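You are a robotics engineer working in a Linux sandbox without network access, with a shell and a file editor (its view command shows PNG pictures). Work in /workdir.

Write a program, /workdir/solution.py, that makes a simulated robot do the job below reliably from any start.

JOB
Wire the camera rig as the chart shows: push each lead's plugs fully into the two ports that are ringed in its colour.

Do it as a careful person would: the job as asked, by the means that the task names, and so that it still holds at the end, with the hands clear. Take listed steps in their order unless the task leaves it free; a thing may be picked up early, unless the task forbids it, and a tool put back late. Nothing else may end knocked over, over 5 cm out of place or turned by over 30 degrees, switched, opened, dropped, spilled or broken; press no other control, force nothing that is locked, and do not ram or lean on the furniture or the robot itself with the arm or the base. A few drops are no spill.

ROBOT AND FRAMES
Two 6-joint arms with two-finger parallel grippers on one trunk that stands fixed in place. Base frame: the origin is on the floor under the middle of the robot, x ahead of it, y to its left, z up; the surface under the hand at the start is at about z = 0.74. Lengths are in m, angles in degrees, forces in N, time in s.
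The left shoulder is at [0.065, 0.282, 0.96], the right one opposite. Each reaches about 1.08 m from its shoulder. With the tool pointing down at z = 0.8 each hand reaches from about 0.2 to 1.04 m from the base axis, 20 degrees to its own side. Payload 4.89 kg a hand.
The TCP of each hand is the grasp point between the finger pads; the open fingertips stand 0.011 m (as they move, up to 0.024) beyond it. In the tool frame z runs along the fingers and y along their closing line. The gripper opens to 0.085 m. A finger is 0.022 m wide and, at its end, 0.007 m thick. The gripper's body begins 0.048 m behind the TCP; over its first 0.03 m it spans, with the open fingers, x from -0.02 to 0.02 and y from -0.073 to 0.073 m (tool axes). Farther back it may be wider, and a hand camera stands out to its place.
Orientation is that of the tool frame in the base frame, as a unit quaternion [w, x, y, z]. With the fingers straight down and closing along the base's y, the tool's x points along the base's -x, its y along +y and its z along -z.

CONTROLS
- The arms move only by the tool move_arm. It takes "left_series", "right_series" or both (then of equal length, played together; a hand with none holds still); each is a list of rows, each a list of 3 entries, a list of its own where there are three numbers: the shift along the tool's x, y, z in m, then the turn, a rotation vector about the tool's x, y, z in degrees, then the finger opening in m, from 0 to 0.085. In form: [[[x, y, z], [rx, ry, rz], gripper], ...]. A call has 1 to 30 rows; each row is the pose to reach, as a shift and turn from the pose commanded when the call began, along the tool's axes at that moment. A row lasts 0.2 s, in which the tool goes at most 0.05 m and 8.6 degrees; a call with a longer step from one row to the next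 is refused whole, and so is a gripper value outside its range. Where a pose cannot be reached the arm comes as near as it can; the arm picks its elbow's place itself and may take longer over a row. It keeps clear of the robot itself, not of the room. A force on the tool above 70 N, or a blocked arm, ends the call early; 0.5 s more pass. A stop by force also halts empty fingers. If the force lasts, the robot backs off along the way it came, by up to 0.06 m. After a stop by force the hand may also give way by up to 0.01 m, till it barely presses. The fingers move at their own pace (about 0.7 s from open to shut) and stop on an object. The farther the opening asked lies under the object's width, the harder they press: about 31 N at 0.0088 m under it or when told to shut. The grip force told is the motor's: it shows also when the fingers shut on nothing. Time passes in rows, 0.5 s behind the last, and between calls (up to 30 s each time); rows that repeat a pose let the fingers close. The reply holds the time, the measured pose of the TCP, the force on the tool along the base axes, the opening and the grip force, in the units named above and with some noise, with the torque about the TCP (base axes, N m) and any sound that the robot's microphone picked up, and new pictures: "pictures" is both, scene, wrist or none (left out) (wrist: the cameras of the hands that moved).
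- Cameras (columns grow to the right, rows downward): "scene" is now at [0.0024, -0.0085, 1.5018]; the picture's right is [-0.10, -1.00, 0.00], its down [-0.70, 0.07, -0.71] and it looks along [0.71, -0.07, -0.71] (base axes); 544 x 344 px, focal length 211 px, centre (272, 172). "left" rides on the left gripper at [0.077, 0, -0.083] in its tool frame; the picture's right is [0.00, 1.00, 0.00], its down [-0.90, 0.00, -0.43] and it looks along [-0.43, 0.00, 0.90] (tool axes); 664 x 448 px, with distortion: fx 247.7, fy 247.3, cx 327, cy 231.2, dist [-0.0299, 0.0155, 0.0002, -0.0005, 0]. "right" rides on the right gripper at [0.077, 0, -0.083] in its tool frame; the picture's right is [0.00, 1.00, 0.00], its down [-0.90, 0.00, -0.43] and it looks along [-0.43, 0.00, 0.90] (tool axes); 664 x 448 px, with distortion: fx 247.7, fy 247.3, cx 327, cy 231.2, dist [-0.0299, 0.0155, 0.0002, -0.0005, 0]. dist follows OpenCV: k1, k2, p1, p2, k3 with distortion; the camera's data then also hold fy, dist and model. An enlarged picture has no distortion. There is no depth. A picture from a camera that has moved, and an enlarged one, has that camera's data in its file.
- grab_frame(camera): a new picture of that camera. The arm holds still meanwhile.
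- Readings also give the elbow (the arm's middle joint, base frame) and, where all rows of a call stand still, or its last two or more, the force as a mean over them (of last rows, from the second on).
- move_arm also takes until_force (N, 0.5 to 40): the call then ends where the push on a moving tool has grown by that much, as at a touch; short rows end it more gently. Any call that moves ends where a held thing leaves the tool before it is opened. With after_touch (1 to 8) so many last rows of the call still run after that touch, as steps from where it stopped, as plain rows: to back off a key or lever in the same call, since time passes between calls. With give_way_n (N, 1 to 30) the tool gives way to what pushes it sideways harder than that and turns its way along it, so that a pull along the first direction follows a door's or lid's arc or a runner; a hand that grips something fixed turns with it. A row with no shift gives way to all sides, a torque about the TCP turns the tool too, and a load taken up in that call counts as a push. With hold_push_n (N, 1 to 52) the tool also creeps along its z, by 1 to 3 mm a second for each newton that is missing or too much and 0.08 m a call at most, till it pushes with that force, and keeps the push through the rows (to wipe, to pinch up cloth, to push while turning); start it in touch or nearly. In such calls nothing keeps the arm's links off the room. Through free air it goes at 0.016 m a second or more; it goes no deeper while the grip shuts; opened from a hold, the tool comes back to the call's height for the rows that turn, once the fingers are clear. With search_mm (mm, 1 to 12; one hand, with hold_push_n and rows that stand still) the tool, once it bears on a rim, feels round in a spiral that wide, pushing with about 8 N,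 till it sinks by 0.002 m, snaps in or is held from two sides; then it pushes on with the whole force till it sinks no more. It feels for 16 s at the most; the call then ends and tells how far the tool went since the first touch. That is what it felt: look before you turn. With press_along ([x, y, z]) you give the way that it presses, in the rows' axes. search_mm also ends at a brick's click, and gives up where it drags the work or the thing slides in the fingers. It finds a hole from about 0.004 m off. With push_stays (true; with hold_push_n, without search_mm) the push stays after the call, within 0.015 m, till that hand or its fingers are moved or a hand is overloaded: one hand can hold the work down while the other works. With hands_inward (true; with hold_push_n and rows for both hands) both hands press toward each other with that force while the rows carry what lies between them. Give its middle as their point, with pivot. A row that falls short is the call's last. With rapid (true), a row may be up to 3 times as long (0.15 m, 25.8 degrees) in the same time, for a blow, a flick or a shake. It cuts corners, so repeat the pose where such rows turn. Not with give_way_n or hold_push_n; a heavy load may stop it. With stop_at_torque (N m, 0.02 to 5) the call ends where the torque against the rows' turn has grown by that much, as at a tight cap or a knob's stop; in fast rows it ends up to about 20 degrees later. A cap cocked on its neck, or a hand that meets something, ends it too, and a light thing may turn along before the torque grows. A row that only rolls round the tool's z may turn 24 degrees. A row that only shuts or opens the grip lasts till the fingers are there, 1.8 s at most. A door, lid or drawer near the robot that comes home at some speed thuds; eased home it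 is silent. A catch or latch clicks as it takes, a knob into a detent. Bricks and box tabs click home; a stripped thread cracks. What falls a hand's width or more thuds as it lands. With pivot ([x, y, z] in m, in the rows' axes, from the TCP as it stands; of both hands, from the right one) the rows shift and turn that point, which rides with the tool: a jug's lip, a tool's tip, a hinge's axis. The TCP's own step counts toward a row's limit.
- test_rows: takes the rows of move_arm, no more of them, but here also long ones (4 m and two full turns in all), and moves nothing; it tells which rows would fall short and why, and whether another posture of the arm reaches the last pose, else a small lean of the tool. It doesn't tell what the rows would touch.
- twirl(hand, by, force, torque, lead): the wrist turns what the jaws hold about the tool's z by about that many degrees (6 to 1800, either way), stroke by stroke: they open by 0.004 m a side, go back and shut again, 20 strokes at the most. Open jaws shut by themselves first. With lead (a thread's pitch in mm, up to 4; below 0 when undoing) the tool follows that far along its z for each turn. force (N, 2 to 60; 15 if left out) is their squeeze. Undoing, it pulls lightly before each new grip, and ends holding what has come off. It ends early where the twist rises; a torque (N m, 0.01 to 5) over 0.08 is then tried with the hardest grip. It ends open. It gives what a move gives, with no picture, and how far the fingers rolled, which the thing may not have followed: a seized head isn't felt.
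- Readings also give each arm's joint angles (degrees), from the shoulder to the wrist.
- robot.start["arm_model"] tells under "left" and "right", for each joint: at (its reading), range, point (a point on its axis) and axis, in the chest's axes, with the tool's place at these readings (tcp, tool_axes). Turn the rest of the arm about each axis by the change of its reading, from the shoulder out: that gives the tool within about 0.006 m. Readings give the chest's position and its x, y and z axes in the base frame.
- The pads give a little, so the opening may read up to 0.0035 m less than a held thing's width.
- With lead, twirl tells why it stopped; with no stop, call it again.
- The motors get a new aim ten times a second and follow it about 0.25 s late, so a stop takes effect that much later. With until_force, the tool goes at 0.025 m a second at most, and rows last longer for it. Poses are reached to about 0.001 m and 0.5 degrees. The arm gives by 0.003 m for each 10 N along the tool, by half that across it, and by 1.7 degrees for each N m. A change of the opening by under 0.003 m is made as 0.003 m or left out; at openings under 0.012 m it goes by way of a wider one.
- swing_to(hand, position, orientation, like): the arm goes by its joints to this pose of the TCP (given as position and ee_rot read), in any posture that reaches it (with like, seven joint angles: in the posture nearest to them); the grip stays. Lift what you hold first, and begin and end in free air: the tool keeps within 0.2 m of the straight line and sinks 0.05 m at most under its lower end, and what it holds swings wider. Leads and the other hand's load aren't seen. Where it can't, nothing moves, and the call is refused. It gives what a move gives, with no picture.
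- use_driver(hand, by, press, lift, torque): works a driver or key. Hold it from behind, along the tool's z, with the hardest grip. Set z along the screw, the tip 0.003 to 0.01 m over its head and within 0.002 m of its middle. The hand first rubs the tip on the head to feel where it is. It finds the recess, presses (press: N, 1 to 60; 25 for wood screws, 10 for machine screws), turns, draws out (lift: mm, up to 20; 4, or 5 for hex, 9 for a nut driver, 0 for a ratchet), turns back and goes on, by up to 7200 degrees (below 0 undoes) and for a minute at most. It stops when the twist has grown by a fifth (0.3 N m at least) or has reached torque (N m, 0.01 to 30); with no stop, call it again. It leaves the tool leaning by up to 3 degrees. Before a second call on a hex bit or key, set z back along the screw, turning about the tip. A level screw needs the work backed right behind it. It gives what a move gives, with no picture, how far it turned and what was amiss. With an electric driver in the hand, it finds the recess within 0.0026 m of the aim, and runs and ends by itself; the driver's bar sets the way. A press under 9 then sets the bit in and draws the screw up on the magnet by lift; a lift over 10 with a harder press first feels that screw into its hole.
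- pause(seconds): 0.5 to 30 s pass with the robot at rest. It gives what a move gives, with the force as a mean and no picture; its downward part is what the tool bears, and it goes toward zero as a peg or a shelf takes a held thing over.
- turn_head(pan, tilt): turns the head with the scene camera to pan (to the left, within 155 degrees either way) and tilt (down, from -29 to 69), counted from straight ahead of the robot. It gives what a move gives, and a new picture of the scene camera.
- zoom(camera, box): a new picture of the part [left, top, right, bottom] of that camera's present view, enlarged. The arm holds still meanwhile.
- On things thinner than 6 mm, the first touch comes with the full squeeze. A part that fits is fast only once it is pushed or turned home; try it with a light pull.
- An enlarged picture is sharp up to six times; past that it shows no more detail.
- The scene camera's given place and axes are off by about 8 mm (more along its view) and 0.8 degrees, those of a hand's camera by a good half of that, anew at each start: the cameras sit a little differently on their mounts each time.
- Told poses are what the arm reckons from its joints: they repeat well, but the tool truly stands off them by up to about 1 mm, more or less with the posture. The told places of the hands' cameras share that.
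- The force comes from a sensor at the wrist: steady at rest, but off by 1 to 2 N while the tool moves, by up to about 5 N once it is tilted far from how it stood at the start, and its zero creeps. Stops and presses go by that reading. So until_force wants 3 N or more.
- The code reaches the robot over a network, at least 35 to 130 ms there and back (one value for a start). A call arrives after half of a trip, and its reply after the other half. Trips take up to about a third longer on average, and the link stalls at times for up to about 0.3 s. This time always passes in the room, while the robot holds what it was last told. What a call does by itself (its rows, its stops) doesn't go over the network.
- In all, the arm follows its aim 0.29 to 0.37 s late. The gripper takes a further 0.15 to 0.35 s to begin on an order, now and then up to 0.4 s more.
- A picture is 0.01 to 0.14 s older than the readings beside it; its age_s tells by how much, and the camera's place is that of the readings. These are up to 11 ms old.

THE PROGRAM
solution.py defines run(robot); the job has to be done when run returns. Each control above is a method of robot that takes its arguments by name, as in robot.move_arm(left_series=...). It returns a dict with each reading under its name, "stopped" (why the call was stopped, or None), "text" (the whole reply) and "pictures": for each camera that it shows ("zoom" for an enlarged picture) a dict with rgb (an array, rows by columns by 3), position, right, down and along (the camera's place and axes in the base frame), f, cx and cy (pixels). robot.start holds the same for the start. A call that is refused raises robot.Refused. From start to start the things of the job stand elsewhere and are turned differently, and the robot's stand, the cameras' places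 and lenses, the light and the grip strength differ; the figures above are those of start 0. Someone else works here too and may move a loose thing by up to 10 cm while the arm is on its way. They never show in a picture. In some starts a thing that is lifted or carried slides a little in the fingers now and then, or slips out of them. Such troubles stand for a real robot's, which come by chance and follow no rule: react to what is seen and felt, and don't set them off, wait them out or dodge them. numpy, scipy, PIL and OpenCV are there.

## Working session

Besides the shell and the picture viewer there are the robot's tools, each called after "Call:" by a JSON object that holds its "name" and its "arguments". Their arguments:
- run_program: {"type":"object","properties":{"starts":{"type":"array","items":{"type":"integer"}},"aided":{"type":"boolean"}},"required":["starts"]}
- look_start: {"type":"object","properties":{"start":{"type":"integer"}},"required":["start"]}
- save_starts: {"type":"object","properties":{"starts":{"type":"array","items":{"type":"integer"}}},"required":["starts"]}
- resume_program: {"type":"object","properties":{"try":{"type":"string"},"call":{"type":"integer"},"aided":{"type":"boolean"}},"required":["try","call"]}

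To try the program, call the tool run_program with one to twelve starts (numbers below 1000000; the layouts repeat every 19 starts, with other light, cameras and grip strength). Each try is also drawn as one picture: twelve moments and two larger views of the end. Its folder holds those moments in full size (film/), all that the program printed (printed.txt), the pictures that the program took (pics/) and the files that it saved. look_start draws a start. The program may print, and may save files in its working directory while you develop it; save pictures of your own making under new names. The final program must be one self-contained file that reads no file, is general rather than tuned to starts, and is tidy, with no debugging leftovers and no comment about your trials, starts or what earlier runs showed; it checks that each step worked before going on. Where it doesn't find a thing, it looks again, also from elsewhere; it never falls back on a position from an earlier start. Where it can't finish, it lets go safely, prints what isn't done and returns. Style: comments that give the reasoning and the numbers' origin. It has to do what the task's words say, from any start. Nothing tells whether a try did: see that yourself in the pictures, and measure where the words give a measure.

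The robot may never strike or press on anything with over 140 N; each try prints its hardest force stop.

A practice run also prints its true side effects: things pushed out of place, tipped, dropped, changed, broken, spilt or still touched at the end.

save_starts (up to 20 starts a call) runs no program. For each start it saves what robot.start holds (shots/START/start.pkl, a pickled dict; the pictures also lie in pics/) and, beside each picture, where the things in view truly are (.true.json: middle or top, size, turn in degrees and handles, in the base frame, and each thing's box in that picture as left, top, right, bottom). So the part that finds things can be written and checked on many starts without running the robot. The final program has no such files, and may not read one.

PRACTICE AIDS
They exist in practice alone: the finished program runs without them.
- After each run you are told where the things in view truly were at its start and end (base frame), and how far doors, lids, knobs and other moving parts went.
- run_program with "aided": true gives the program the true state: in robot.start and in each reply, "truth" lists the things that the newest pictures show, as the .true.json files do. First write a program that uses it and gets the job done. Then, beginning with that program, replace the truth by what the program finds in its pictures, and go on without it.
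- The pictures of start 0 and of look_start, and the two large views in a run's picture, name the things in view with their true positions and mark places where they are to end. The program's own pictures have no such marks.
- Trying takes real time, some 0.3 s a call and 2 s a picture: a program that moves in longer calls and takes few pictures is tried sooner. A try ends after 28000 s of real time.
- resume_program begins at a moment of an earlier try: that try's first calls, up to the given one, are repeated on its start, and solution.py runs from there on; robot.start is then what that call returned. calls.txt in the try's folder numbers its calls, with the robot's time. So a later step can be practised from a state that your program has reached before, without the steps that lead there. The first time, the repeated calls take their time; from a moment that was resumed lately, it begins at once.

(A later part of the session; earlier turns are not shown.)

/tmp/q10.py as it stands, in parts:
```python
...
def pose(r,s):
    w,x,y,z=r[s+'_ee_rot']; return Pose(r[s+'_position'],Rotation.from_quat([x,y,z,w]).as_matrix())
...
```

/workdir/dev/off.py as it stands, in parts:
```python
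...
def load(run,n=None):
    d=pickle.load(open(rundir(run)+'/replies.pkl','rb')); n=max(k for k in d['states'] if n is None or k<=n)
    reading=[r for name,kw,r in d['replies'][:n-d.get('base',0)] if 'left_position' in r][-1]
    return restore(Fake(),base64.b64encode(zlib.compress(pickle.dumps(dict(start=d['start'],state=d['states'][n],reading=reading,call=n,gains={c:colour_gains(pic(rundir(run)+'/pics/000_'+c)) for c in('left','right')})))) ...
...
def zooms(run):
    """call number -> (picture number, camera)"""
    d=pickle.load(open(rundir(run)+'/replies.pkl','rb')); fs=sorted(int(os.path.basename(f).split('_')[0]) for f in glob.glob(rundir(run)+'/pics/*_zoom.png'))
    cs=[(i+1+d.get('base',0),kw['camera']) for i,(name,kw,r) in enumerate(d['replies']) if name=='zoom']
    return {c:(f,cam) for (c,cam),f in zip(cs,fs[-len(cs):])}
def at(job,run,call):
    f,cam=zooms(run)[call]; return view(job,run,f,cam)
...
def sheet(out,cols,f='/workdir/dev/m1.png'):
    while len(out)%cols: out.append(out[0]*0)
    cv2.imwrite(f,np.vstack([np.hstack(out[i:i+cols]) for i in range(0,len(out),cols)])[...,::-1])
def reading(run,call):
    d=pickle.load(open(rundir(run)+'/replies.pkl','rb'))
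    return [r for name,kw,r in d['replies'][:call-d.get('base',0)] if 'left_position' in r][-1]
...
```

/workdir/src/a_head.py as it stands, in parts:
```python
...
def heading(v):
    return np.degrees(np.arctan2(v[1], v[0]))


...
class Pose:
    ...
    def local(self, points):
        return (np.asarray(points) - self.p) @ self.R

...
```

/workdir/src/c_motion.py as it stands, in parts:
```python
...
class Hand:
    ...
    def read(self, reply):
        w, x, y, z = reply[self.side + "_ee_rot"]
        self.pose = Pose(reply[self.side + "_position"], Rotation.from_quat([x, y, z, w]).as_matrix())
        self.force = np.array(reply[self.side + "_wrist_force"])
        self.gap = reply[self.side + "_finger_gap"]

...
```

```bash
cd /workdir && sed -n 270,530p src/d_job.py; cat src/e_run.py
```

```text
                     or self.any_grasp(hand, plug, pose, clutter, np.inf)
                     or Grasp(plug, pose, 0, BODY / 2, flipped=pose.R[0, 2] > 0))
            pose = self.look_closer(hand, plug, view, pose, grasp)
            clutter = Clutter(view, plug, pose, self.rig.table(), 0.05)
            grasp = self.ready_grasp(hand, plug, key, pose, clutter, turns_left > 0)
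            if grasp:
                self.take(hand, plug, grasp)
                self.lay_by = pose
                return hand
            # It lies out of reach, turned the wrong way or against something: move it first.
            grasp = self.any_grasp(hand, plug, pose, clutter, Grasp.FREE if turns_left % 2 else np.inf)
            if grasp:
                self.lay_by = self.free_spot(hand, plug, wide, pose, grasp.held)
                self.take(hand, plug, grasp)
                self.put_down(hand)
            else:
                self.rake(hand, plug, pose, clutter)
        raise Setback("the plug does not come to lie so that it can be taken")

    def look_closer(self, hand, plug, view, pose, grasp):
        """A second look, from close by, gives the height and shows if the plug is still there."""
        poses = [grasp.tool.shifted(up * UP - back * grasp.tool.R[:, 2])
                 for back, up in ((0.06, 0), (0.04, 0.015), (0.02, 0.03), (0, 0.04), (0, 0.07), (0, 0.1), (0, 0.02))]
        wide = grasp.opening + 0.02
        hand.go(next((p for p in poses if hand.room_for(p, wide) > 0.008), poses[-1]), wide)
        middle = pose.place(-UP * BODY / 2)
        near = hand.look(around(middle, np.array([0.035, 0.035, 0.003])))
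        pose, share = plug.fit_lying([view, near], middle, self.rig.table())
        note("lying2", plug.colour, describe(self, pose), "share %.2f" % share)  #DEV
        if share < 0.45:
            raise Setback("the plug does not lie as it was seen")
        return pose

    def take(self, hand, plug, grasp):
        self.failed.append(grasp)           # till it has worked
        hand.send([hand.aim], grasp.opening)
        hand.go(grasp.tool.shifted(UP * 0.016))
        # The plug's height is seen only to 2 mm or so, so the fingers feel for what it lies on.
        # A touch that comes too soon may be the sensor's noise, and counts only if it comes twice.
        for _ in range(2):
            short = hand.lower(grasp.tool.shifted(-UP * 0.003)) - 0.003
            if short < 0.002:
                break
        note("descent short %.1f" % (short * 1000), "miss", ((hand.pose.p - grasp.tool.p) * 1000).round(1), "z %.1f" % ((hand.pose.p[2] - grasp.tool.p[2] + grasp.fingertips()[:, 2].min() - self.rig.table()) * 1000), hand.force)  #DEV
        if short > 0.0035:
            hand.follow([hand.aim.shifted(UP * 0.03)])
            raise Setback("the fingers met something over the plug")
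        hand.send([hand.aim.shifted(UP * 0.0012)])
        hand.send([hand.aim], 0)
        # The gap tells which sides are gripped, and whether a cord is caught too.
        gap = hand.gap
        flat = abs(gap - plug.width) < 0.0012
        if not flat and abs(gap - plug.thickness) > 0.0012:
            hand.let_go(grasp.opening, UP * 0.03)
            raise Setback(f"the fingers shut to {gap * 1000:.0f} mm, which is not the plug's size")
        seen = hand.pose.inverse() @ grasp.tool @ grasp.held
        axis, closing = unit(seen.R[:, 2] * [1, 0, 1]), np.eye(3)[1]
        hand.plug = plug
        hand.held = plug.frame(seen.p * [1, 0, 1], axis, closing if flat else np.cross(closing, axis))
        hand.move([hand.aim.shifted(UP * 0.02)])
        self.failed.remove(grasp)

    def laying(self, hand, held, spot):
        """The tool pose that lays a plug, held like that, at the spot; or None.

        It lies level if the hand has room for that, and else is set down tip first.
        """
        level = unit(spot.R[:, 2] * [1, 1, 0])
        own = Plug.frame(held.place(-UP * BODY / 2), held.R[:, 2], np.eye(3)[1])
        for pitch, side in itertools.product((0, 20, 40, 60), (1, -1)):
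            across = np.cross(level, UP)
            axis = turn(across, -pitch) @ level
            middle = spot.place(-UP * BODY / 2) - axis[2] * 0.025 * UP
            tool = Plug.frame(middle, axis, side * across) @ own.inverse()
            if tool.R[2, 2] < -0.3 and min(hand.room_for(tool.shifted(UP * up), 0.025) for up in (0.005, 0.03)) > 0.003:
                return tool
        return None

    def free_spot(self, hand, plug, wide, pose, held):
        """A near place, not tried yet, where the plug would lie free and could be taken well."""
        clutter = Clutter(wide, plug, pose, self.rig.table(), 0.3)
        middle = pose.place(-UP * BODY / 2)
        ends = [self.rig.port(end) for end in self.rig.plugged if end[0] == plug.colour]
        patch = np.array([(0, y, z) for y in np.arange(-0.024, 0.025, 0.002) for z in np.arange(-0.035, 0.02, 0.002)])
        spots = []
        # The part of the table in front of and beside the rig, from the trays' front to their back.
        for x, y in itertools.product(np.arange(-0.14, 0.07, 0.02), np.arange(-0.4, 0.41, 0.02)):
            place = self.room.frame.place([x, y, 0.01 - HUB_HEIGHT])
            # The cord turns a plug that points elsewhere, and drags one over 0.27 m from its end.
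            if self.room.clearance(np.array([[*place + UP * 0.02, 0]])) < 0.029 or any(
                    not 0.15 < np.linalg.norm(end - place) < 0.27 for end in ends):
                continue
            axis = -turn(UP, 0.65 * heading(ends[0] - place) if ends else 0)[:, 0]
            spot = plug.frame(place + axis * BODY / 2, axis, np.cross(UP, axis))
            if clutter.depth(spot.place(patch) - UP * 0.005) < Grasp.FREE / 2:
                again = sum(np.linalg.norm(place - tried) < 0.03 for tried in self.lay_bys[plug.colour])
                spots.append((np.linalg.norm(place - middle) + again, place, spot))
        # The plug may come to lie 15 mm farther out and swung by 15 degrees; at best it is within
        # reach even so.
        for swing, (_, place, spot) in itertools.product((15, 0), sorted(spots, key=lambda spot: spot[0])):
            swung = [Pose(spot.p + [swing / 1000, 0, 0], turn(UP, by) @ spot.R) for by in (-swing, swing)]
            if (all(self.possible(hand, Grasp(plug, lying, 45, GRIP_BACK)) for lying in swung)
                    and self.laying(hand, held, spot)):
                note("spot", describe(self, spot), swing)  #DEV
                self.lay_bys[plug.colour].append(place)
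                return spot
        raise Setback("there is no free place to lay the plug")

    def put_down(self, hand):
        tool = self.laying(hand, hand.held, self.lay_by)
        if tool is None:
            raise Setback("the hand has no room to put the plug down")
        hand.go(tool.shifted(UP * 0.02))
        short = hand.lower(tool.shifted(-UP * 0.004))
        note("put down short %.1f" % (short * 1000))  #DEV
        hand.let_go(hand.gap + 0.008, UP * 0.03)

    def rake(self, hand, plug, pose, clutter):
        """Push a plug off the rim that it lies against, with shut fingers that pass over the rim."""
        grasps = [Grasp(plug, pose, 0, BODY / 2, flipped) for flipped in (False, True)]
        grasp = min(grasps, key=lambda grasp: grasp.tool.R[0, 0])
        middle, across = pose.place(-UP * BODY / 2), grasp.tool.R[:, 1]
        beside = np.array([(out, along) for out in np.arange(0.007, 0.018, 0.001) for along in (-0.01, 0, 0.01)])
        way = min((across, -across), key=lambda way: clutter.depth(
            middle + beside @ [way, pose.R[:, 2]] - UP * 0.005))
        # Shut, the fingers are 14 mm thick; they start 2 mm off the plug, and touch the rim first.
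        start = grasp.tool.shifted(-way * (grasp.width / 2 + 0.009))
        start.p[2] = self.rig.table() + RIM_HEIGHT + PAD_Z
        self.failed.append(grasp)
        if middle[2] > self.rig.table() + RIM_HEIGHT + 0.003 or hand.room_for(start.shifted(UP * 0.005), 0) < 0.003:
            raise Setback("the plug lies where the hand cannot take it")
        hand.go(start.shifted(UP * 0.015), 0)
        short = hand.lower(start.shifted(-UP * 0.001))
        hand.follow([hand.aim.shifted(UP * 0.001)])
        hand.follow([hand.aim.shifted(way * 0.027)], speed=0.05, until_force=6)
        note("rake short %.1f" % (short * 1000), "way", way.round(2), hand.force)  #DEV
        hand.follow([hand.aim.shifted(UP * 0.03)])

    # ------------------------------------------------------------ aiming

    def watchpoints(self, hand, key, tool):
        """Poses from which the other hand sees the plug from the side, the best first.

        At 70 degrees from the holding hand's view, the plugs beside it no longer hide it. The poses
        lie at least 12 degrees apart, so that a cord that hides it from one may not from the next.
        """
        watcher, target = hand.other, self.rig.port(key) + UP * 0.025
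        yaw = heading(np.cross(tool.R[:, 1], UP))
        options = []
        for side, angle, lean, distance in itertools.product(
                (1, -1), (68, 82, 96, 54), (45, 30, 58), (0.25, 0.3, 0.21, 0.36)):
            azimuth = (yaw + side * angle + 180) % 360 - 180
            if -35 < -watcher.sign * azimuth < 115:
                cost = abs(angle - 70) / 15 + abs(45 - lean) / 12 + abs(distance - 0.25) / 0.06
                options.append((cost, watcher.viewpoint(target, azimuth, lean, distance)))
        holder, poses = hand.arm.balls(tool, 0.03), []
        for _, pose in sorted(options, key=lambda option: option[0]):
            if len(poses) < 5 and all(pose.gap_to(other)[1] > 12 for other in poses):
                balls = watcher.arm.balls(pose, FULLY_OPEN)
                if balls is not None and self.room.clearance(balls, holder) > 0.02:
                    poses.append(pose)
        if not poses:
            raise Setback("the other hand finds no place to watch from")
        return poses

    def sight(self, hand, key, watchpoints):
        """Measure the rig's place and how the plug is held, with both hands' cameras.

        Cords may hide the plug, so side views are added till they show most of one outline.
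        """
        port, plug = self.rig.port(key), hand.plug
        points = np.r_[around(port, np.array([0.06, 0.06, 0])),
                       around((hand.pose @ hand.held).p + UP * 0.015, 0.035)]
        sides = []
        for _ in range(3):
            watchpoints.sort(key=lambda pose: not hand.other.route(pose, FULLY_OPEN))
            hand.other.go(watchpoints[0], FULLY_OPEN)
            hand.check_grip()
            sides.append(hand.other.look(points))
            views = [hand.look(points), *sides]
            if self.rig.register(views):
                tool = views[0].told @ hand.mount.inverse()
                pose, share = plug.fit_held(views, Fingers(hand.side, tool, hand.gap), hand.held)
                step = hand.held.step_to(tool.inverse() @ pose)  #DEV
                note("sight", key, "share %.2f" % share, "moved in hand", (step[:3] * 1000).round(1), np.degrees(step[3:]).round(1), "y %.1f spare %.1f" % ((tool.inverse() @ pose).p[1] * 1000, spare(tool.inverse() @ pose) * 1000))  #DEV
                if share > 0.64 + 0.14 * len(sides):
                    hand.held = tool.inverse() @ pose
                    return
            watchpoints.append(watchpoints.pop(0))
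        raise Setback("the plug and its ring could not be made out")

    def aim(self, hand, key, skip):
        """Bring the plug over its port, measure it there, and give the tool's pose for home."""
        hover = watchpoints = None
        for _ in range(5):
            seat = self.seat(hand, hand.plug, key, hand.held)
            if seat is None:
                raise Setback("as the plug is held, the hand cannot bring it to the port")
            wanted = seat.shifted(UP * (hand.plug.tip + self.HOVER))
            if hover and np.all(np.less(hover.gap_to(wanted), (0.006, 8))):
                return seat
            hover = wanted
            hand.go(hover)
            if not watchpoints or hand.clearance(hover, 0.03) < 0.01:
                watchpoints = self.watchpoints(hand, key, hover)
                watchpoints = watchpoints[skip:] + watchpoints[:skip]
            self.sight(hand, key, watchpoints)
        raise Setback("the plug does not stay put in the fingers")

    # ------------------------------------------------------------ pushing home

    @staticmethod
    def steer(hand, seat, drop, force=np.zeros(3)):
        """Go down by `drop`, and bring the grip back over the hole, since the arm bends under a push.

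        What the hole itself pushes the hand aside (0.3 mm for each N) is not fought.
        """
        grip = hand.held.place(-UP * GRIP_BACK)
        off = hand.pose.place(grip) - seat.place(grip) - 0.0003 * force
        axes = seat.R @ hand.pose.R.T @ hand.aim.R
        goal = Pose(hand.aim.place(grip) - [off[0], off[1], drop] - axes @ grip, axes)
        return hand.send([hand.aim.toward(goal, 0.5), goal, goal])

    def push(self, hand, seat):
        """Push the plug home in steps. True if it is; False if it bears on the rim, jams or slips."""
        grip, rest, snapped = hand.held.place(-UP * GRIP_BACK), hand.force, False
        for _ in range(18):
            force = hand.force - rest
            left = (hand.pose.place(grip) - seat.place(grip))[2]
            note("  push left %.1f" % (left * 1000), "off", ((hand.pose.place(grip) - seat.place(grip))[:2] * 1000).round(2), "F", force.round(1), "turn %.2f" % hand.pose.gap_to(seat)[1], "snap" * snapped)  #DEV
            # The plugs snap in at 18 N at most, and nothing resists before the tip is in.
            on_rim = force[2] > 6 and left > hand.plug.tip - 0.0007
            if (snapped and left < 0.0015) or on_rim or force[2] > 34 or left < -0.002 or hand.lost_plug():
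                break
            snapped |= "snap" in self.steer(hand, seat, 0.004, force)["text"]
        hand.ease_off()
        return snapped and left < 0.003

    def insert(self, hand, key):
        plug = hand.plug
        # The plug is least well seen in the pads' plane, so later tries are set off in that plane,
        # by what the tip's chamfer takes up.
        for tries, aside in enumerate((0, 0, 0.0012, -0.0012)):
            seat = self.aim(hand, key, tries)
            seat = seat.shifted(aside * np.cross(UP, seat.R[:, 1]))
            hand.follow([seat.shifted(UP * (plug.tip + 0.004))], speed=0.09)
            self.steer(hand, seat, hand.pose.p[2] - seat.p[2] - plug.tip - 0.0015)
            home = self.push(hand, seat)
            if home or hand.lost_plug():
                hand.let_go(max(hand.gap, plug.thickness) + 0.012, -0.05 * hand.aim.R[:, 2])
                self.rig.plugged.add(key)
                if not home:
                    raise Setback("the plug slipped from the fingers at the port")
                return
            hand.move([hand.aim.shifted(UP * (plug.tip + 0.012))])
        raise Setback("the plug does not go in")

    # ------------------------------------------------------------ checking

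    def inspect(self, keys):
        """Look at these ports. Gives how far each plug stands out, or None if there is none.

        Cords hide a part of each plug, so the views of two places of each hand are fitted
        together, and those of two more places each if some plug still seems amiss.
        """
        views, outs = [], dict.fromkeys(keys)
        for places in (((0, 50), (45, 45)), ((-25, 40), (80, 50))):
            amiss = [key for key, out in outs.items() if not self.is_home(out)]
            for hand in self.hands if amiss else ():
                hand.other.park()
                target = self.rig.pose.place([0.06, hand.sign * 0.03, 0.02])
                points = np.concatenate([around(ring + UP * 0.02, 0.025) for ring in self.rig.rings()])
                for yaw, lean in places:
                    pose = hand.viewpoint(target, -hand.sign * yaw, lean, 0.28)
                    if hand.room_for(pose, FULLY_OPEN) > 0.03:
                        hand.go(pose, FULLY_OPEN)
                        view = hand.look(points)
                        if self.rig.register([view]) or self.rig.find_again(view):
                            views.append(view)
            for key in amiss:
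                out, share = self.plugs[key[0]].fit_standing(views, self.rig.home(key))
                note("standing", key, "out %.1f share %.2f of %d" % (out * 1000, share, len(views)))  #DEV
                # A plug that is there shows about half of its outline, an empty ring next to none.
                outs[key] = out if share > 0.15 * len(views) else None
        if keys and len(views) < 2:
            raise Setback("the rig's rings are not to be seen")
        return outs

    @staticmethod
    def is_home(out):
        """How far a plug stands out is seen to 0.6 mm at worst."""
        return out is not None and out < 0.0007

    def press_home(self, key, out):
        """Take a plug that stands out of its port by so much, and push it in."""
        plug = self.plugs[key[0]]
        self.rig.plugged.remove(key)
        lying = [plug.frame(np.zeros(3), np.eye(3)[0], across) for across in np.eye(3)[1:]]
        seats = ((hand, self.seat(hand, plug, key, Grasp(plug, pose, tilt, 0.021).held))
                 for tilt in (50, 60, 70) for pose in lying for hand in self.hands)
        hand, seat = next((pair for pair in seats if pair[1]), (None, None))
        self.rig.plugged.add(key)
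        if seat is None:
            raise Setback("no hand can get at the plug")
        tool, back = seat.shifted(UP * out), -0.05 * seat.R[:, 2]
        hand.go(tool.shifted(back), plug.width + 0.012)
        reached = hand.follow([tool], speed=0.05, until_force=6)
        if reached:
            hand.send([hand.aim], 0)
            hand.plug, hand.held = plug, seat.inverse() @ self.rig.home(key)
            self.push(hand, seat)           # past its catch a plug does not snap, so sight decides
        hand.let_go(plug.width + 0.012, back)
        if not reached:
            raise Setback("the fingers met something on their way to the plug")

    # ------------------------------------------------------------ the whole job

    def order(self):
        """The ports in the order in which they are wired.

        Devices go from the inside out on each side, so that no cord is dragged over a lead that
        is still to come. On the hub the flat plugs go first: they fit only two ways round, so the
        hand may have to come from the side, over ports that are still empty. The inner one leads,
        while no other cord hides it from the side, and the round ones follow from that end.
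        """
        across = {key: port[1] for key, port in self.rig.ports.items()}
        devices = [key for key in across if key[1] == "device"]
        flat = [key for key in across if key[1] == "hub" and self.plugs[key[0]].flat]
        others = [key for key in across if key not in devices + flat]
        return (sorted(devices, key=lambda key: (across[key] < 0, abs(across[key]))),
                sorted(flat, key=lambda key: abs(across[key]))
                + sorted(others, key=lambda key: abs(across[key] - across[flat[0]])))

    def wire(self, key):
        """One try at a port. A plug that stands there already is pushed on, not fetched."""
        out = self.inspect([key])[key] if key in self.rig.plugged else None
        if out is None:
            self.rig.plugged.discard(key)
            hand = self.pick(self.plugs[key[0]], key)
            self.find_rig(hand.other)
            self.insert(hand, key)
        elif not self.is_home(out):
            self.press_home(key, out)
        self.done.add(key)
        note("DONE", key); snapshot(self)  #DEV

    def attempt(self, what, tries, step, *arguments):
        """Try a step so many times, with empty hands each time; gives its result, or None."""
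        for _ in range(tries):
            try:
                return step(*arguments)
            except Setback as setback:
                print(f"{what}: {setback}")
                note("SETBACK", what, setback)  #DEV
                self.free_hands()
                if self.rig: snapshot(self)  #DEV
        return None

    def free_hands(self):
        """Put down what a hand holds; if that fails, let it go where it is."""
        for hand in self.hands:
            try:
                if hand.plug:
                    self.put_down(hand)
            except Setback as setback:
                note("SETBACK in put_down", setback)  #DEV
                hand.let_go(hand.gap + 0.012, UP * 0.03)

    def work(self):
        """Do the job; gives what is not done."""
        if not self.attempt("the survey", 3, self.survey):
            return ["the rig was not found, and nothing is wired"]
        snapshot(self)  #DEV
        wanted = []
        for row in self.order():
            wanted += row
            # A port that fails is left for a while, since a plug may lie under another lead.
            for tries in (4, 3, 2, 2):
                for key in wanted:
                    if key not in self.done:
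                        self.attempt(name(key), tries, self.wire, key)
                # A cord that is caught can draw a plug out again, so all of them are looked at.
                outs = self.attempt("the check", 2, self.inspect, self.rig.plugged)
                if outs:
                    self.done = {key for key, out in outs.items() if self.is_home(out)}
                if self.done.issuperset(wanted):
                    break
        return ([f"{name(key)} is not home" for key in self.rig.ports if key not in self.done]
                + ["the plugs could not be checked by sight"] * (outs is None))

    def withdraw(self):
        """Take both hands clear of the work."""
        self.free_hands()
        for hand in self.hands * 2 if self.room else ():    # one may have to go before the other
            hand.park()


def name(key):
    return f"the {key[1]}'s {key[0]} plug"


def run(robot):
    job = Job(robot)
    try:
        undone = job.work()
    finally:
        job.withdraw()
    print("Not done: " + "; ".join(undone) + "." if undone else "All twelve plugs are home.")
```

```bash
cd /workdir && sed -n 288,310p src/b_vision.py; cat dev/m3.py dev/hooks.py dev/off.py dev/loops.py build.py
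```

```text
    def find_again(self, view):
        """Find a rig that was moved: try the poses that put two of its rings on two blobs."""
        blobs = ring_blobs(view, self.pose.p[2] + 0.005)
        pairs = [(self.ports[key], point) for colour, point in blobs
                 for key in self.ports if key[0] == colour]
        best, most = None, 2
        for (own_a, seen_a), (own_b, seen_b) in itertools.combinations(pairs, 2):
            span = np.linalg.norm(own_a - own_b)
            if span > 0.04 and abs(span - np.linalg.norm(seen_a - seen_b)) < 0.01:
                axes = turn(UP, heading(seen_b - seen_a) - heading(own_b - own_a))
                pose = Pose([*(seen_a - axes @ own_a)[:2], self.pose.p[2]], axes)
                misses = np.array([np.linalg.norm((pose.place(a) - b)[:2]) for a, b in pairs])
                votes = np.sum(np.maximum(0, 1 - (misses / 0.015) ** 2))
                if votes > most and pose.gap_to(self.pose)[1] < 45:
                    best, most = pose, votes
        if best is None:
            return False
        before, self.pose = self.pose, best
        if self.register([view]):
            return True
        self.pose = before
        return False

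def run(robot):
    robot=Recorder(robot)
    try:
        job=restore(robot,BLOB) if "BLOB" in globals() else Job(robot)
        undone=job.work(); job.withdraw(); note("MISSING",undone); print(undone or "ALL HOME"); snapshot(job)
    except Exception: note(traceback.format_exc()); print("CRASH")
    dump(robot)
import pickle, time, base64, zlib, traceback
REPLIES = []
LOG = open("log.txt", "w") if __name__ != "replay" else None
def note(*a):
    line = "%6.1f #%d " % (CLOCK[0], BASE[0] + len(REPLIES)) + " ".join(str(x) for x in a)
    if LOG: LOG.write(line + "\n"); LOG.flush()
    else: print(line)
CLOCK = [0.0]; BASE = [0]
def told(hand, reply, poses):
    CLOCK[0] = reply["clock"]
    if CLOCK[0] > 1300: raise RuntimeError("dev time cap")
    extra = [l for l in reply["text"].split("\n") if not l.startswith(("left_", "right_", "chest", "head", "clock", "left joints allow", "right joints allow"))]
    if reply["stopped"] or extra: note("   call", hand.side, len(poses), (reply["stopped"] or "")[:70], [e[:90] for e in extra if not e.startswith("stopped in")], "F", hand.force, "gap", hand.gap)
def keep(*a): pass
def describe(job, pose):
    m = pose.place(-UP * BODY / 2); l = job.rig.pose.local(m)
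    return "mid %s rig %s tail %.0f pitch %.0f roll %.0f" % (m.round(4), (l[:2] * 1000).round(), heading(-pose.R[:, 2]), np.degrees(np.arcsin(pose.R[2, 2])), np.degrees(np.arcsin(abs(pose.R[2, 1]))))
class Recorder:
    def __init__(s, robot):
        s._r = robot; s.start = robot.start; s.Refused = robot.Refused
    def __getattr__(s, name):
        f = getattr(s._r, name)
        def call(**kw):
            r = f(**kw)
            REPLIES.append((name, kw, {**r, "pictures": {c: {k: v for k, v in p.items() if k != "rgb"} for c, p in r.get("pictures", {}).items()}}))
            return r
        return call
def state_of(job):
    return dict(done=job.done, rig=vars(job.rig).copy(), frame=job.room.frame, sides=dict(job.room.sides),
                hands={h.side: dict(aim=h.aim, opening=h.opening, mount_error=h.mount_error, gains=h.gains) for h in job.hands})
def plain(o):
    if isinstance(o, Pose): return ("POSE", o.p, o.R)
    if isinstance(o, dict): return {k: plain(v) for k, v in o.items()}
    if isinstance(o, set): return set(o)
    return o
def unplain(o):
    if isinstance(o, tuple) and len(o) == 3 and isinstance(o[0], str) and o[0] == "POSE": return Pose(o[1], o[2])
    if isinstance(o, dict): return {k: unplain(v) for k, v in o.items()}
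    return o
STATES = {}
def snapshot(job):
    if job.rig: STATES[BASE[0] + len(REPLIES)] = plain(state_of(job))
def restore(robot, blob):
    d = pickle.loads(zlib.decompress(base64.b64decode(blob))); st = unplain(d["state"])
    now = robot.start; start = d["start"]
    for p in start["pictures"].values(): p["rgb"] = np.broadcast_to(np.uint8(np.arange(p["rgb"][1]) % 50 + 100)[:, None] * np.uint8([0, 1, 1]) + np.uint8([100, 0, 0]), p["rgb"])
    robot.start = start
    job = Job(robot); rig = Rig.__new__(Rig); vars(rig).update(st["rig"]); job.set_rig(rig)
    job.room.frame = st["frame"]; job.room.sides = st["sides"]
    for h in job.hands: h.gains = d.get("gains", {}).get(h.side); vars(h).update(st["hands"][h.side]); h.read(d["reading"])
    BASE[0] = d["call"]; job.done = st.get('done', set(rig.plugged)); job.survey = lambda: True
    return job
def dump(robot):
    if LOG:
        start = {**robot.start, "pictures": {c: {**p, "rgb": p["rgb"].shape} for c, p in robot.start["pictures"].items()}}
        pickle.dump(dict(start=start, replies=REPLIES, states=STATES, base=BASE[0]), open("replies.pkl", "wb"))
"""offline helpers: job=load(run,call); view(job,run,num,side)"""
import sys,pickle,time,glob,os,json,zlib,base64
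__name__="replay"
src=''.join(open(f).read() for f in sorted(glob.glob('/workdir/src/[a-e]_*.py')))+open('/workdir/dev/hooks.py').read()
exec(compile(src,'src','exec'))
np.set_printoptions(precision=4,suppress=True,linewidth=200)
from PIL import Image
class Fake:
    start=None; Refused=Exception
def rundir(n): return glob.glob("/workdir/runs/%03d_*"%n)[0] if isinstance(n,int) else "/workdir/runs/%03d_start%d"%n
def load(run,n=None):
    d=pickle.load(open(rundir(run)+'/replies.pkl','rb')); n=max(k for k in d['states'] if n is None or k<=n)
    reading=[r for name,kw,r in d['replies'][:n-d.get('base',0)] if 'left_position' in r][-1]
    return restore(Fake(),base64.b64encode(zlib.compress(pickle.dumps(dict(start=d['start'],state=d['states'][n],reading=reading,call=n,gains={c:colour_gains(pic(rundir(run)+'/pics/000_'+c)) for c in('left','right')})))))
def pic(f):
    d=json.load(open(f+'.json')); d['rgb']=np.array(Image.open(f+'.png').convert('RGB')); return d
def view(job,run,num,side):
    return View(pic(rundir(run)+'/pics/%03d_zoom'%num),side,job.hands[side=='right'].gains,job.hands[side=='right'].mount_error)
def zooms(run):
    """call number -> (picture number, camera)"""
    d=pickle.load(open(rundir(run)+'/replies.pkl','rb')); fs=sorted(int(os.path.basename(f).split('_')[0]) for f in glob.glob(rundir(run)+'/pics/*_zoom.png'))
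    cs=[(i+1+d.get('base',0),kw['camera']) for i,(name,kw,r) in enumerate(d['replies']) if name=='zoom']
    return {c:(f,cam) for (c,cam),f in zip(cs,fs[-len(cs):])}
def at(job,run,call):
    f,cam=zooms(run)[call]; return view(job,run,f,cam)
def showclutter(cl,table,pts=None,k=4):
    im=cv2.applyColorMap(np.clip((cl.tops-table)/0.02*255,0,255).astype(np.uint8),cv2.COLORMAP_VIRIDIS); im=cv2.resize(im,None,fx=k,fy=k,interpolation=0)
    if pts is not None:
        for p in pts:
            if p[2]<table+0.012: cv2.circle(im,tuple((((p[:2]-cl.corner)/0.001+.5)*k)[::-1].astype(int)),1,(0,0,255),-1)
    return im
def draw(plug,views,pose,out,size=400,reach=.032):
    k=len(views)-len(plug.last[0])
    for v,(pts,seen,n),g in zip(views,[([],[],[])]*k+plug.last[0],[[]]*k+plug.last[1]):
        im=(v.rgb*255).astype(np.uint8).copy(); im=cv2.resize(im,None,fx=3,fy=3)
        for part in plug.parts:
            cv2.polylines(im,[cv2.convexHull((v.project(pose.place(part))*3+1).round().astype(np.int32))],True,(255,255,255),1)
        for s,ok in zip(seen,g): cv2.circle(im,tuple((s*3+1).round().astype(int)),2,(0,0,0) if ok else (255,0,0),-1)
        c=v.project(pose.place(-UP*.010))*3; r=int(v.pixels_per_m(pose.p)*reach*3)
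        out.append(cv2.resize(cv2.getRectSubPix(im,(2*r,2*r),tuple(c.astype(float))),(size,size),interpolation=cv2.INTER_AREA))
def sheet(out,cols,f='/workdir/dev/m1.png'):
    while len(out)%cols: out.append(out[0]*0)
    cv2.imwrite(f,np.vstack([np.hstack(out[i:i+cols]) for i in range(0,len(out),cols)])[...,::-1])
def reading(run,call):
    d=pickle.load(open(rundir(run)+'/replies.pkl','rb'))
    return [r for name,kw,r in d['replies'][:call-d.get('base',0)] if 'left_position' in r][-1]
def resight(job,R,call,side,colour,out,flat=True,tilt=45,sides=None):
    h=job.hands[side=='right']; plug=job.plugs[colour]; h.read(reading(R,call))
    views=[at(job,R,call)]+[at(job,R,c) for c in (sides or [call-1])]; job.rig.register(views)
    tool=views[0].told@h.mount.inverse()
    held=Grasp(plug,plug.frame(np.zeros(3),np.array([-1.,0,0]),np.array([0,1.,0]) if flat else UP),tilt,0.02).held
    pose,share=plug.fit_held(views,Fingers(side,tool,h.gap),held); hd=tool.inverse()@pose
    print(call,'share %.2f'%share,'tip in tool',(hd.place(UP*plug.tip)*1000).round(2),'angle %.1f'%np.degrees(np.arctan2(hd.R[2,2],hd.R[0,2])),'spare %.1f'%(spare(hd)*1000))
    draw(plug,views,pose,out); return pose,views
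exec(open('/workdir/dev/off.py').read())
import re
def note(*a): pass
g=np.stack(np.meshgrid(np.arange(-.14,.22,.004),np.arange(-.3,.3,.004),np.arange(-.036,.24,.004),indexing='ij'),-1).reshape(-1,3)
res={}
for R in [(22,s) for s in range(2000,2012)]+[(23,s) for s in range(2012,2024) if s!=2020]:
    Z=zooms(R); call=int(re.findall(r'#(\d+) standing.* of 4',open(rundir(R)+'/log.txt').read())[-1])
    job=load(R,call); views=[at(job,R,c) for c in [c for c in sorted(Z) if c<=call][-4:]]
    for v in views: job.rig.register([v])
    P=job.rig.pose.place(g); uv=[v.project(P) for v in views]; sh=[v.shows(u) for v,u in zip(views,uv)]
    for c in COLOURS:
        hits=[sample(cv2.dilate(v.mask(c),np.ones((3,3))),u)>.5 for v,u in zip(views,uv)]
        n=np.sum(hits,0); m=np.sum(sh,0)
        res[R[1],c]=g[(n>=3)&(n>=m-0)|(n==3)&(m==4)&False]
pickle.dump(res,open('/tmp/loops.pkl','wb'))
col=dict(red=(220,30,30),orange=(255,140,0),yellow=(210,200,0),green=(0,160,0),blue=(0,60,255),purple=(150,0,200))
ims=[np.full((720,1200,3),255,np.uint8),np.full((560,1200,3),255,np.uint8),np.full((560,720,3),255,np.uint8)]
maps=[lambda p:((.3-p[1])*2000,(.22-p[0])*2000),lambda p:((.3-p[1])*2000,(.24-p[2])*2000),lambda p:((p[0]+.14)*2000,(.24-p[2])*2000)]
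for im,f in zip(ims,maps):
    for t in np.arange(-.3,.31,.05):
        u=np.array(f([t,t,t])).astype(int); k=(0,0,0) if abs(t)<1e-6 else (200,200,200)
        cv2.line(im,(u[0],0),(u[0],999),k); cv2.line(im,(0,u[1]),(1999,u[1]),k)
    for (s,c),pts in res.items():
        for p in pts: cv2.circle(im,tuple((np.array(f(p))+np.random.uniform(-4,4,2)).astype(int)),1,col[c],-1)
top=np.hstack([ims[0],np.full((720,720,3),255,np.uint8)])
cv2.imwrite('/workdir/dev/m1.png',np.vstack([top,np.hstack(ims[1:])])[...,::-1])
"""python3 build.py final | python3 build.py dev/main.py [run call]"""
import sys,glob,pickle,zlib,base64,re
src=''.join(open(f).read() for f in sorted(glob.glob('/workdir/src/[a-e]_*.py')))
if sys.argv[1]=='final':
    src=''.join(l for l in src.splitlines(True) if not l.rstrip().endswith('#DEV'))
else:
    src+='\n'+open('/workdir/dev/hooks.py').read()
    if len(sys.argv)>2:
        d=pickle.load(open('/workdir/runs/%s/replies.pkl'%sys.argv[2],'rb')); n=int(sys.argv[3])
        reading=[r for name,kw,r in d['replies'][:n-d.get('base',0)] if 'left_position' in r][-1]
        sys.path.insert(0,'/workdir/dev'); import off
        gains={c:off.colour_gains(off.pic('/workdir/runs/%s/pics/000_%s'%(sys.argv[2],c))) for c in('left','right')}
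        src+='BLOB=%r\n'%base64.b64encode(zlib.compress(pickle.dumps(dict(start=d['start'],state=d['states'][n],reading=reading,call=n,gains=gains))))
    src+=open(sys.argv[1]).read()
open('/workdir/solution.py','w').write(src); compile(src,'solution.py','exec')
```

View /workdir/dev/m1.png

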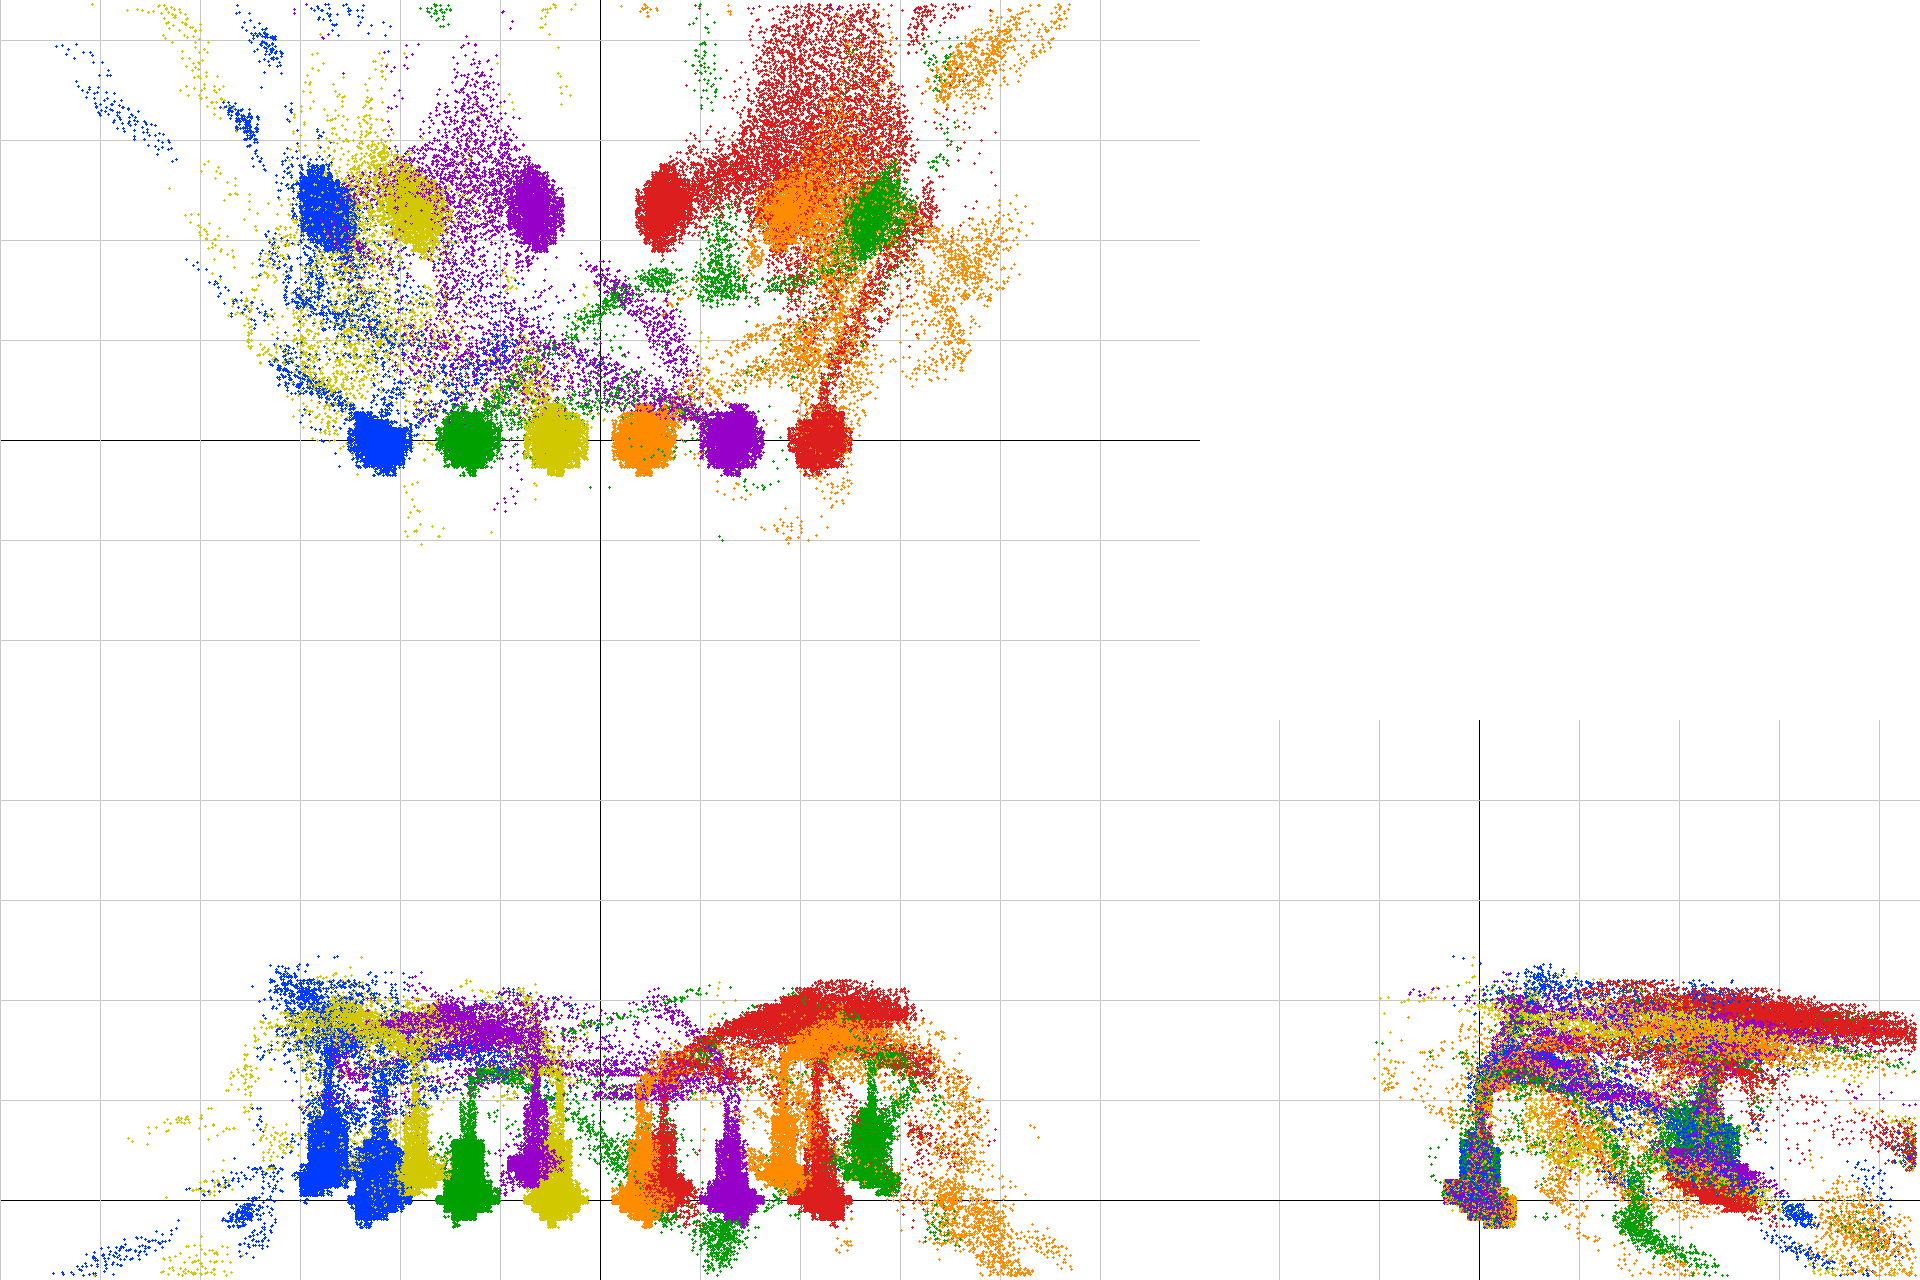

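```bash
cd /workdir && ls runs/023_start2020 runs/023_start2020/film; cat dev/calls.py; python3 dev/calls.py 023_start2020 356 382 200
```

```text
runs/023_start2020:
calls.txt
film
film.png
log.txt
pics
printed.txt
replies.pkl
solution.py

runs/023_start2020/film:
00_0s.png
01_51s.png
02_86s.png
03_140s.png
04_196s.png
05_304s.png
06_423s.png
07_613s.png
08_717s.png
09_887s.png
10_1040s.png
11_1265s.png
import pickle,sys,numpy as np
d=pickle.load(open('/workdir/runs/%s/replies.pkl'%sys.argv[1],'rb')); b=d.get('base',0)
for n in range(int(sys.argv[2]),int(sys.argv[3])+1):
    name,kw,r=d['replies'][n-1-b]
    side=[k for k in kw if k.endswith('series')]
    if side:
        s=side[0].split('_')[0]
        extra=[l[:int(sys.argv[4]) if len(sys.argv)>4 else 60] for l in r["text"].split("\n") if not l.startswith(("left_", "right_", "chest", "head", "clock", "left joints allow", "right joints allow"))]
        print(n,r['clock'],s,len(kw[side[0]]),r[s+'_position'],'FL',r['left_wrist_force'],'FR',r['right_wrist_force'],'gap',r[s+'_finger_gap'],extra or '')
    else: print(n,name,kw.get('camera'))
356 495.3 right 1 [0.5772, 0.0785, 0.8091] FL [-0.6, 4.5, 0.0] FR [-1.2, -1.9, 0.9] gap 0.0244 
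357 496.7 right 3 [0.5388, 0.0785, 0.8405] FL [-0.6, 3.9, 0.0] FR [-1.0, -2.1, 0.4] gap 0.0244 
358 499.0 right 8 [0.4899, -0.1193, 1.0295] FL [-0.6, 4.6, 0.5] FR [-0.2, -1.5, -0.3] gap 0.0848 
359 502.2 left 12 [0.5836, 0.4111, 0.9148] FL [-0.5, -0.2, -0.1] FR [-0.1, -1.5, 0.2] gap 0.0851 
360 zoom left
361 zoom left
362 504.7 left 7 [0.646, 0.3099, 0.8207] FL [-1.4, -2.7, 1.1] FR [0.1, -1.8, 0.3] gap 0.0393 
363 zoom left
364 506.3 left 1 [0.646, 0.3099, 0.8208] FL [-0.9, -2.9, 1.1] FR [-0.1, -1.7, 0.2] gap 0.0191 
365 507.7 left 3 [0.6253, 0.3216, 0.789] FL [-0.8, -2.8, 0.8] FR [-0.2, -1.7, 0.3] gap 0.0191 
366 509.5 left 5 [0.6251, 0.3215, 0.7702] FL [-2.0, -2.4, 3.5] FR [-0.5, -1.5, 0.3] gap 0.0191 
367 510.4 left 1 [0.6252, 0.3215, 0.7712] FL [-0.1, -2.7, 0.6] FR [-0.1, -1.6, 0.2] gap 0.0191 
368 511.8 left 1 [0.6252, 0.3215, 0.7713] FL [-0.5, -3.0, 1.1] FR [-0.1, -1.7, -0.1] gap 0.0119 
369 513.3 left 4 [0.6247, 0.3215, 0.791] FL [-0.2, -3.5, 0.2] FR [-0.3, -1.7, 0.0] gap 0.0119 
370 zoom right
371 518.9 left 23 [0.5783, 0.0377, 0.8624] FL [3.3, 9.3, -4.2] FR [-0.2, -1.4, 0.2] gap 0.0119 
372 520.6 left 5 [0.5786, 0.0356, 0.8382] FL [1.6, 3.3, 0.6] FR [-0.4, -1.5, 0.5] gap 0.0119 
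373 522.6 right 6 [0.5394, -0.106, 0.9407] FL [0.9, 3.7, 0.0] FR [0.4, -2.0, 0.7] gap 0.0848 
374 zoom right
375 zoom left
376 524.4 right 4 [0.5744, -0.1153, 0.9403] FL [0.7, 3.7, 0.0] FR [-0.2, -1.8, 0.7] gap 0.0848 
377 zoom right
378 zoom left
379 526.3 right 4 [0.6089, -0.0719, 0.9167] FL [0.8, 3.5, -0.1] FR [0.3, -1.0, 0.8] gap 0.0848 
380 zoom right
381 zoom left
382 531.9 left 23 [0.6204, 0.3238, 0.8746] FL [-0.5, -2.3, 0.2] FR [0.2, -1.3, 0.7] gap 0.0119 
```

```bash
cd /workdir && cat > /tmp/v1.py <<'E'
exec(open('/workdir/dev/off.py').read())
R=(23,2020); Z=zooms(R); job=load(R,357)
print(job.rig.pose.p, heading(job.rig.pose.R[:,0]))
out=[]
for c in (360,370,374,375,377,380):
    v=at(job,R,c); out.append(cv2.resize((v.rgb*255).astype(np.uint8),(664,448)))
sheet(out,3)
for c in (369,371,372):
    h=job.hands[0]; h.read(reading(R,c)); print(c,job.rig.pose.local(h.pose.p), job.rig.pose.R.T@h.pose.R[:,2])
E
python3 /tmp/v1.py
```

```text
[0.5984 0.1009 0.7813] -0.8898946879079662
369 [0.0228 0.221  0.0097] [-0.5077  0.274  -0.8168]
371 [-0.0192 -0.0635  0.0811] [ 0.7638 -0.0069 -0.6454]
372 [-0.0188 -0.0656  0.0569] [ 0.7638 -0.0014 -0.6454]
```

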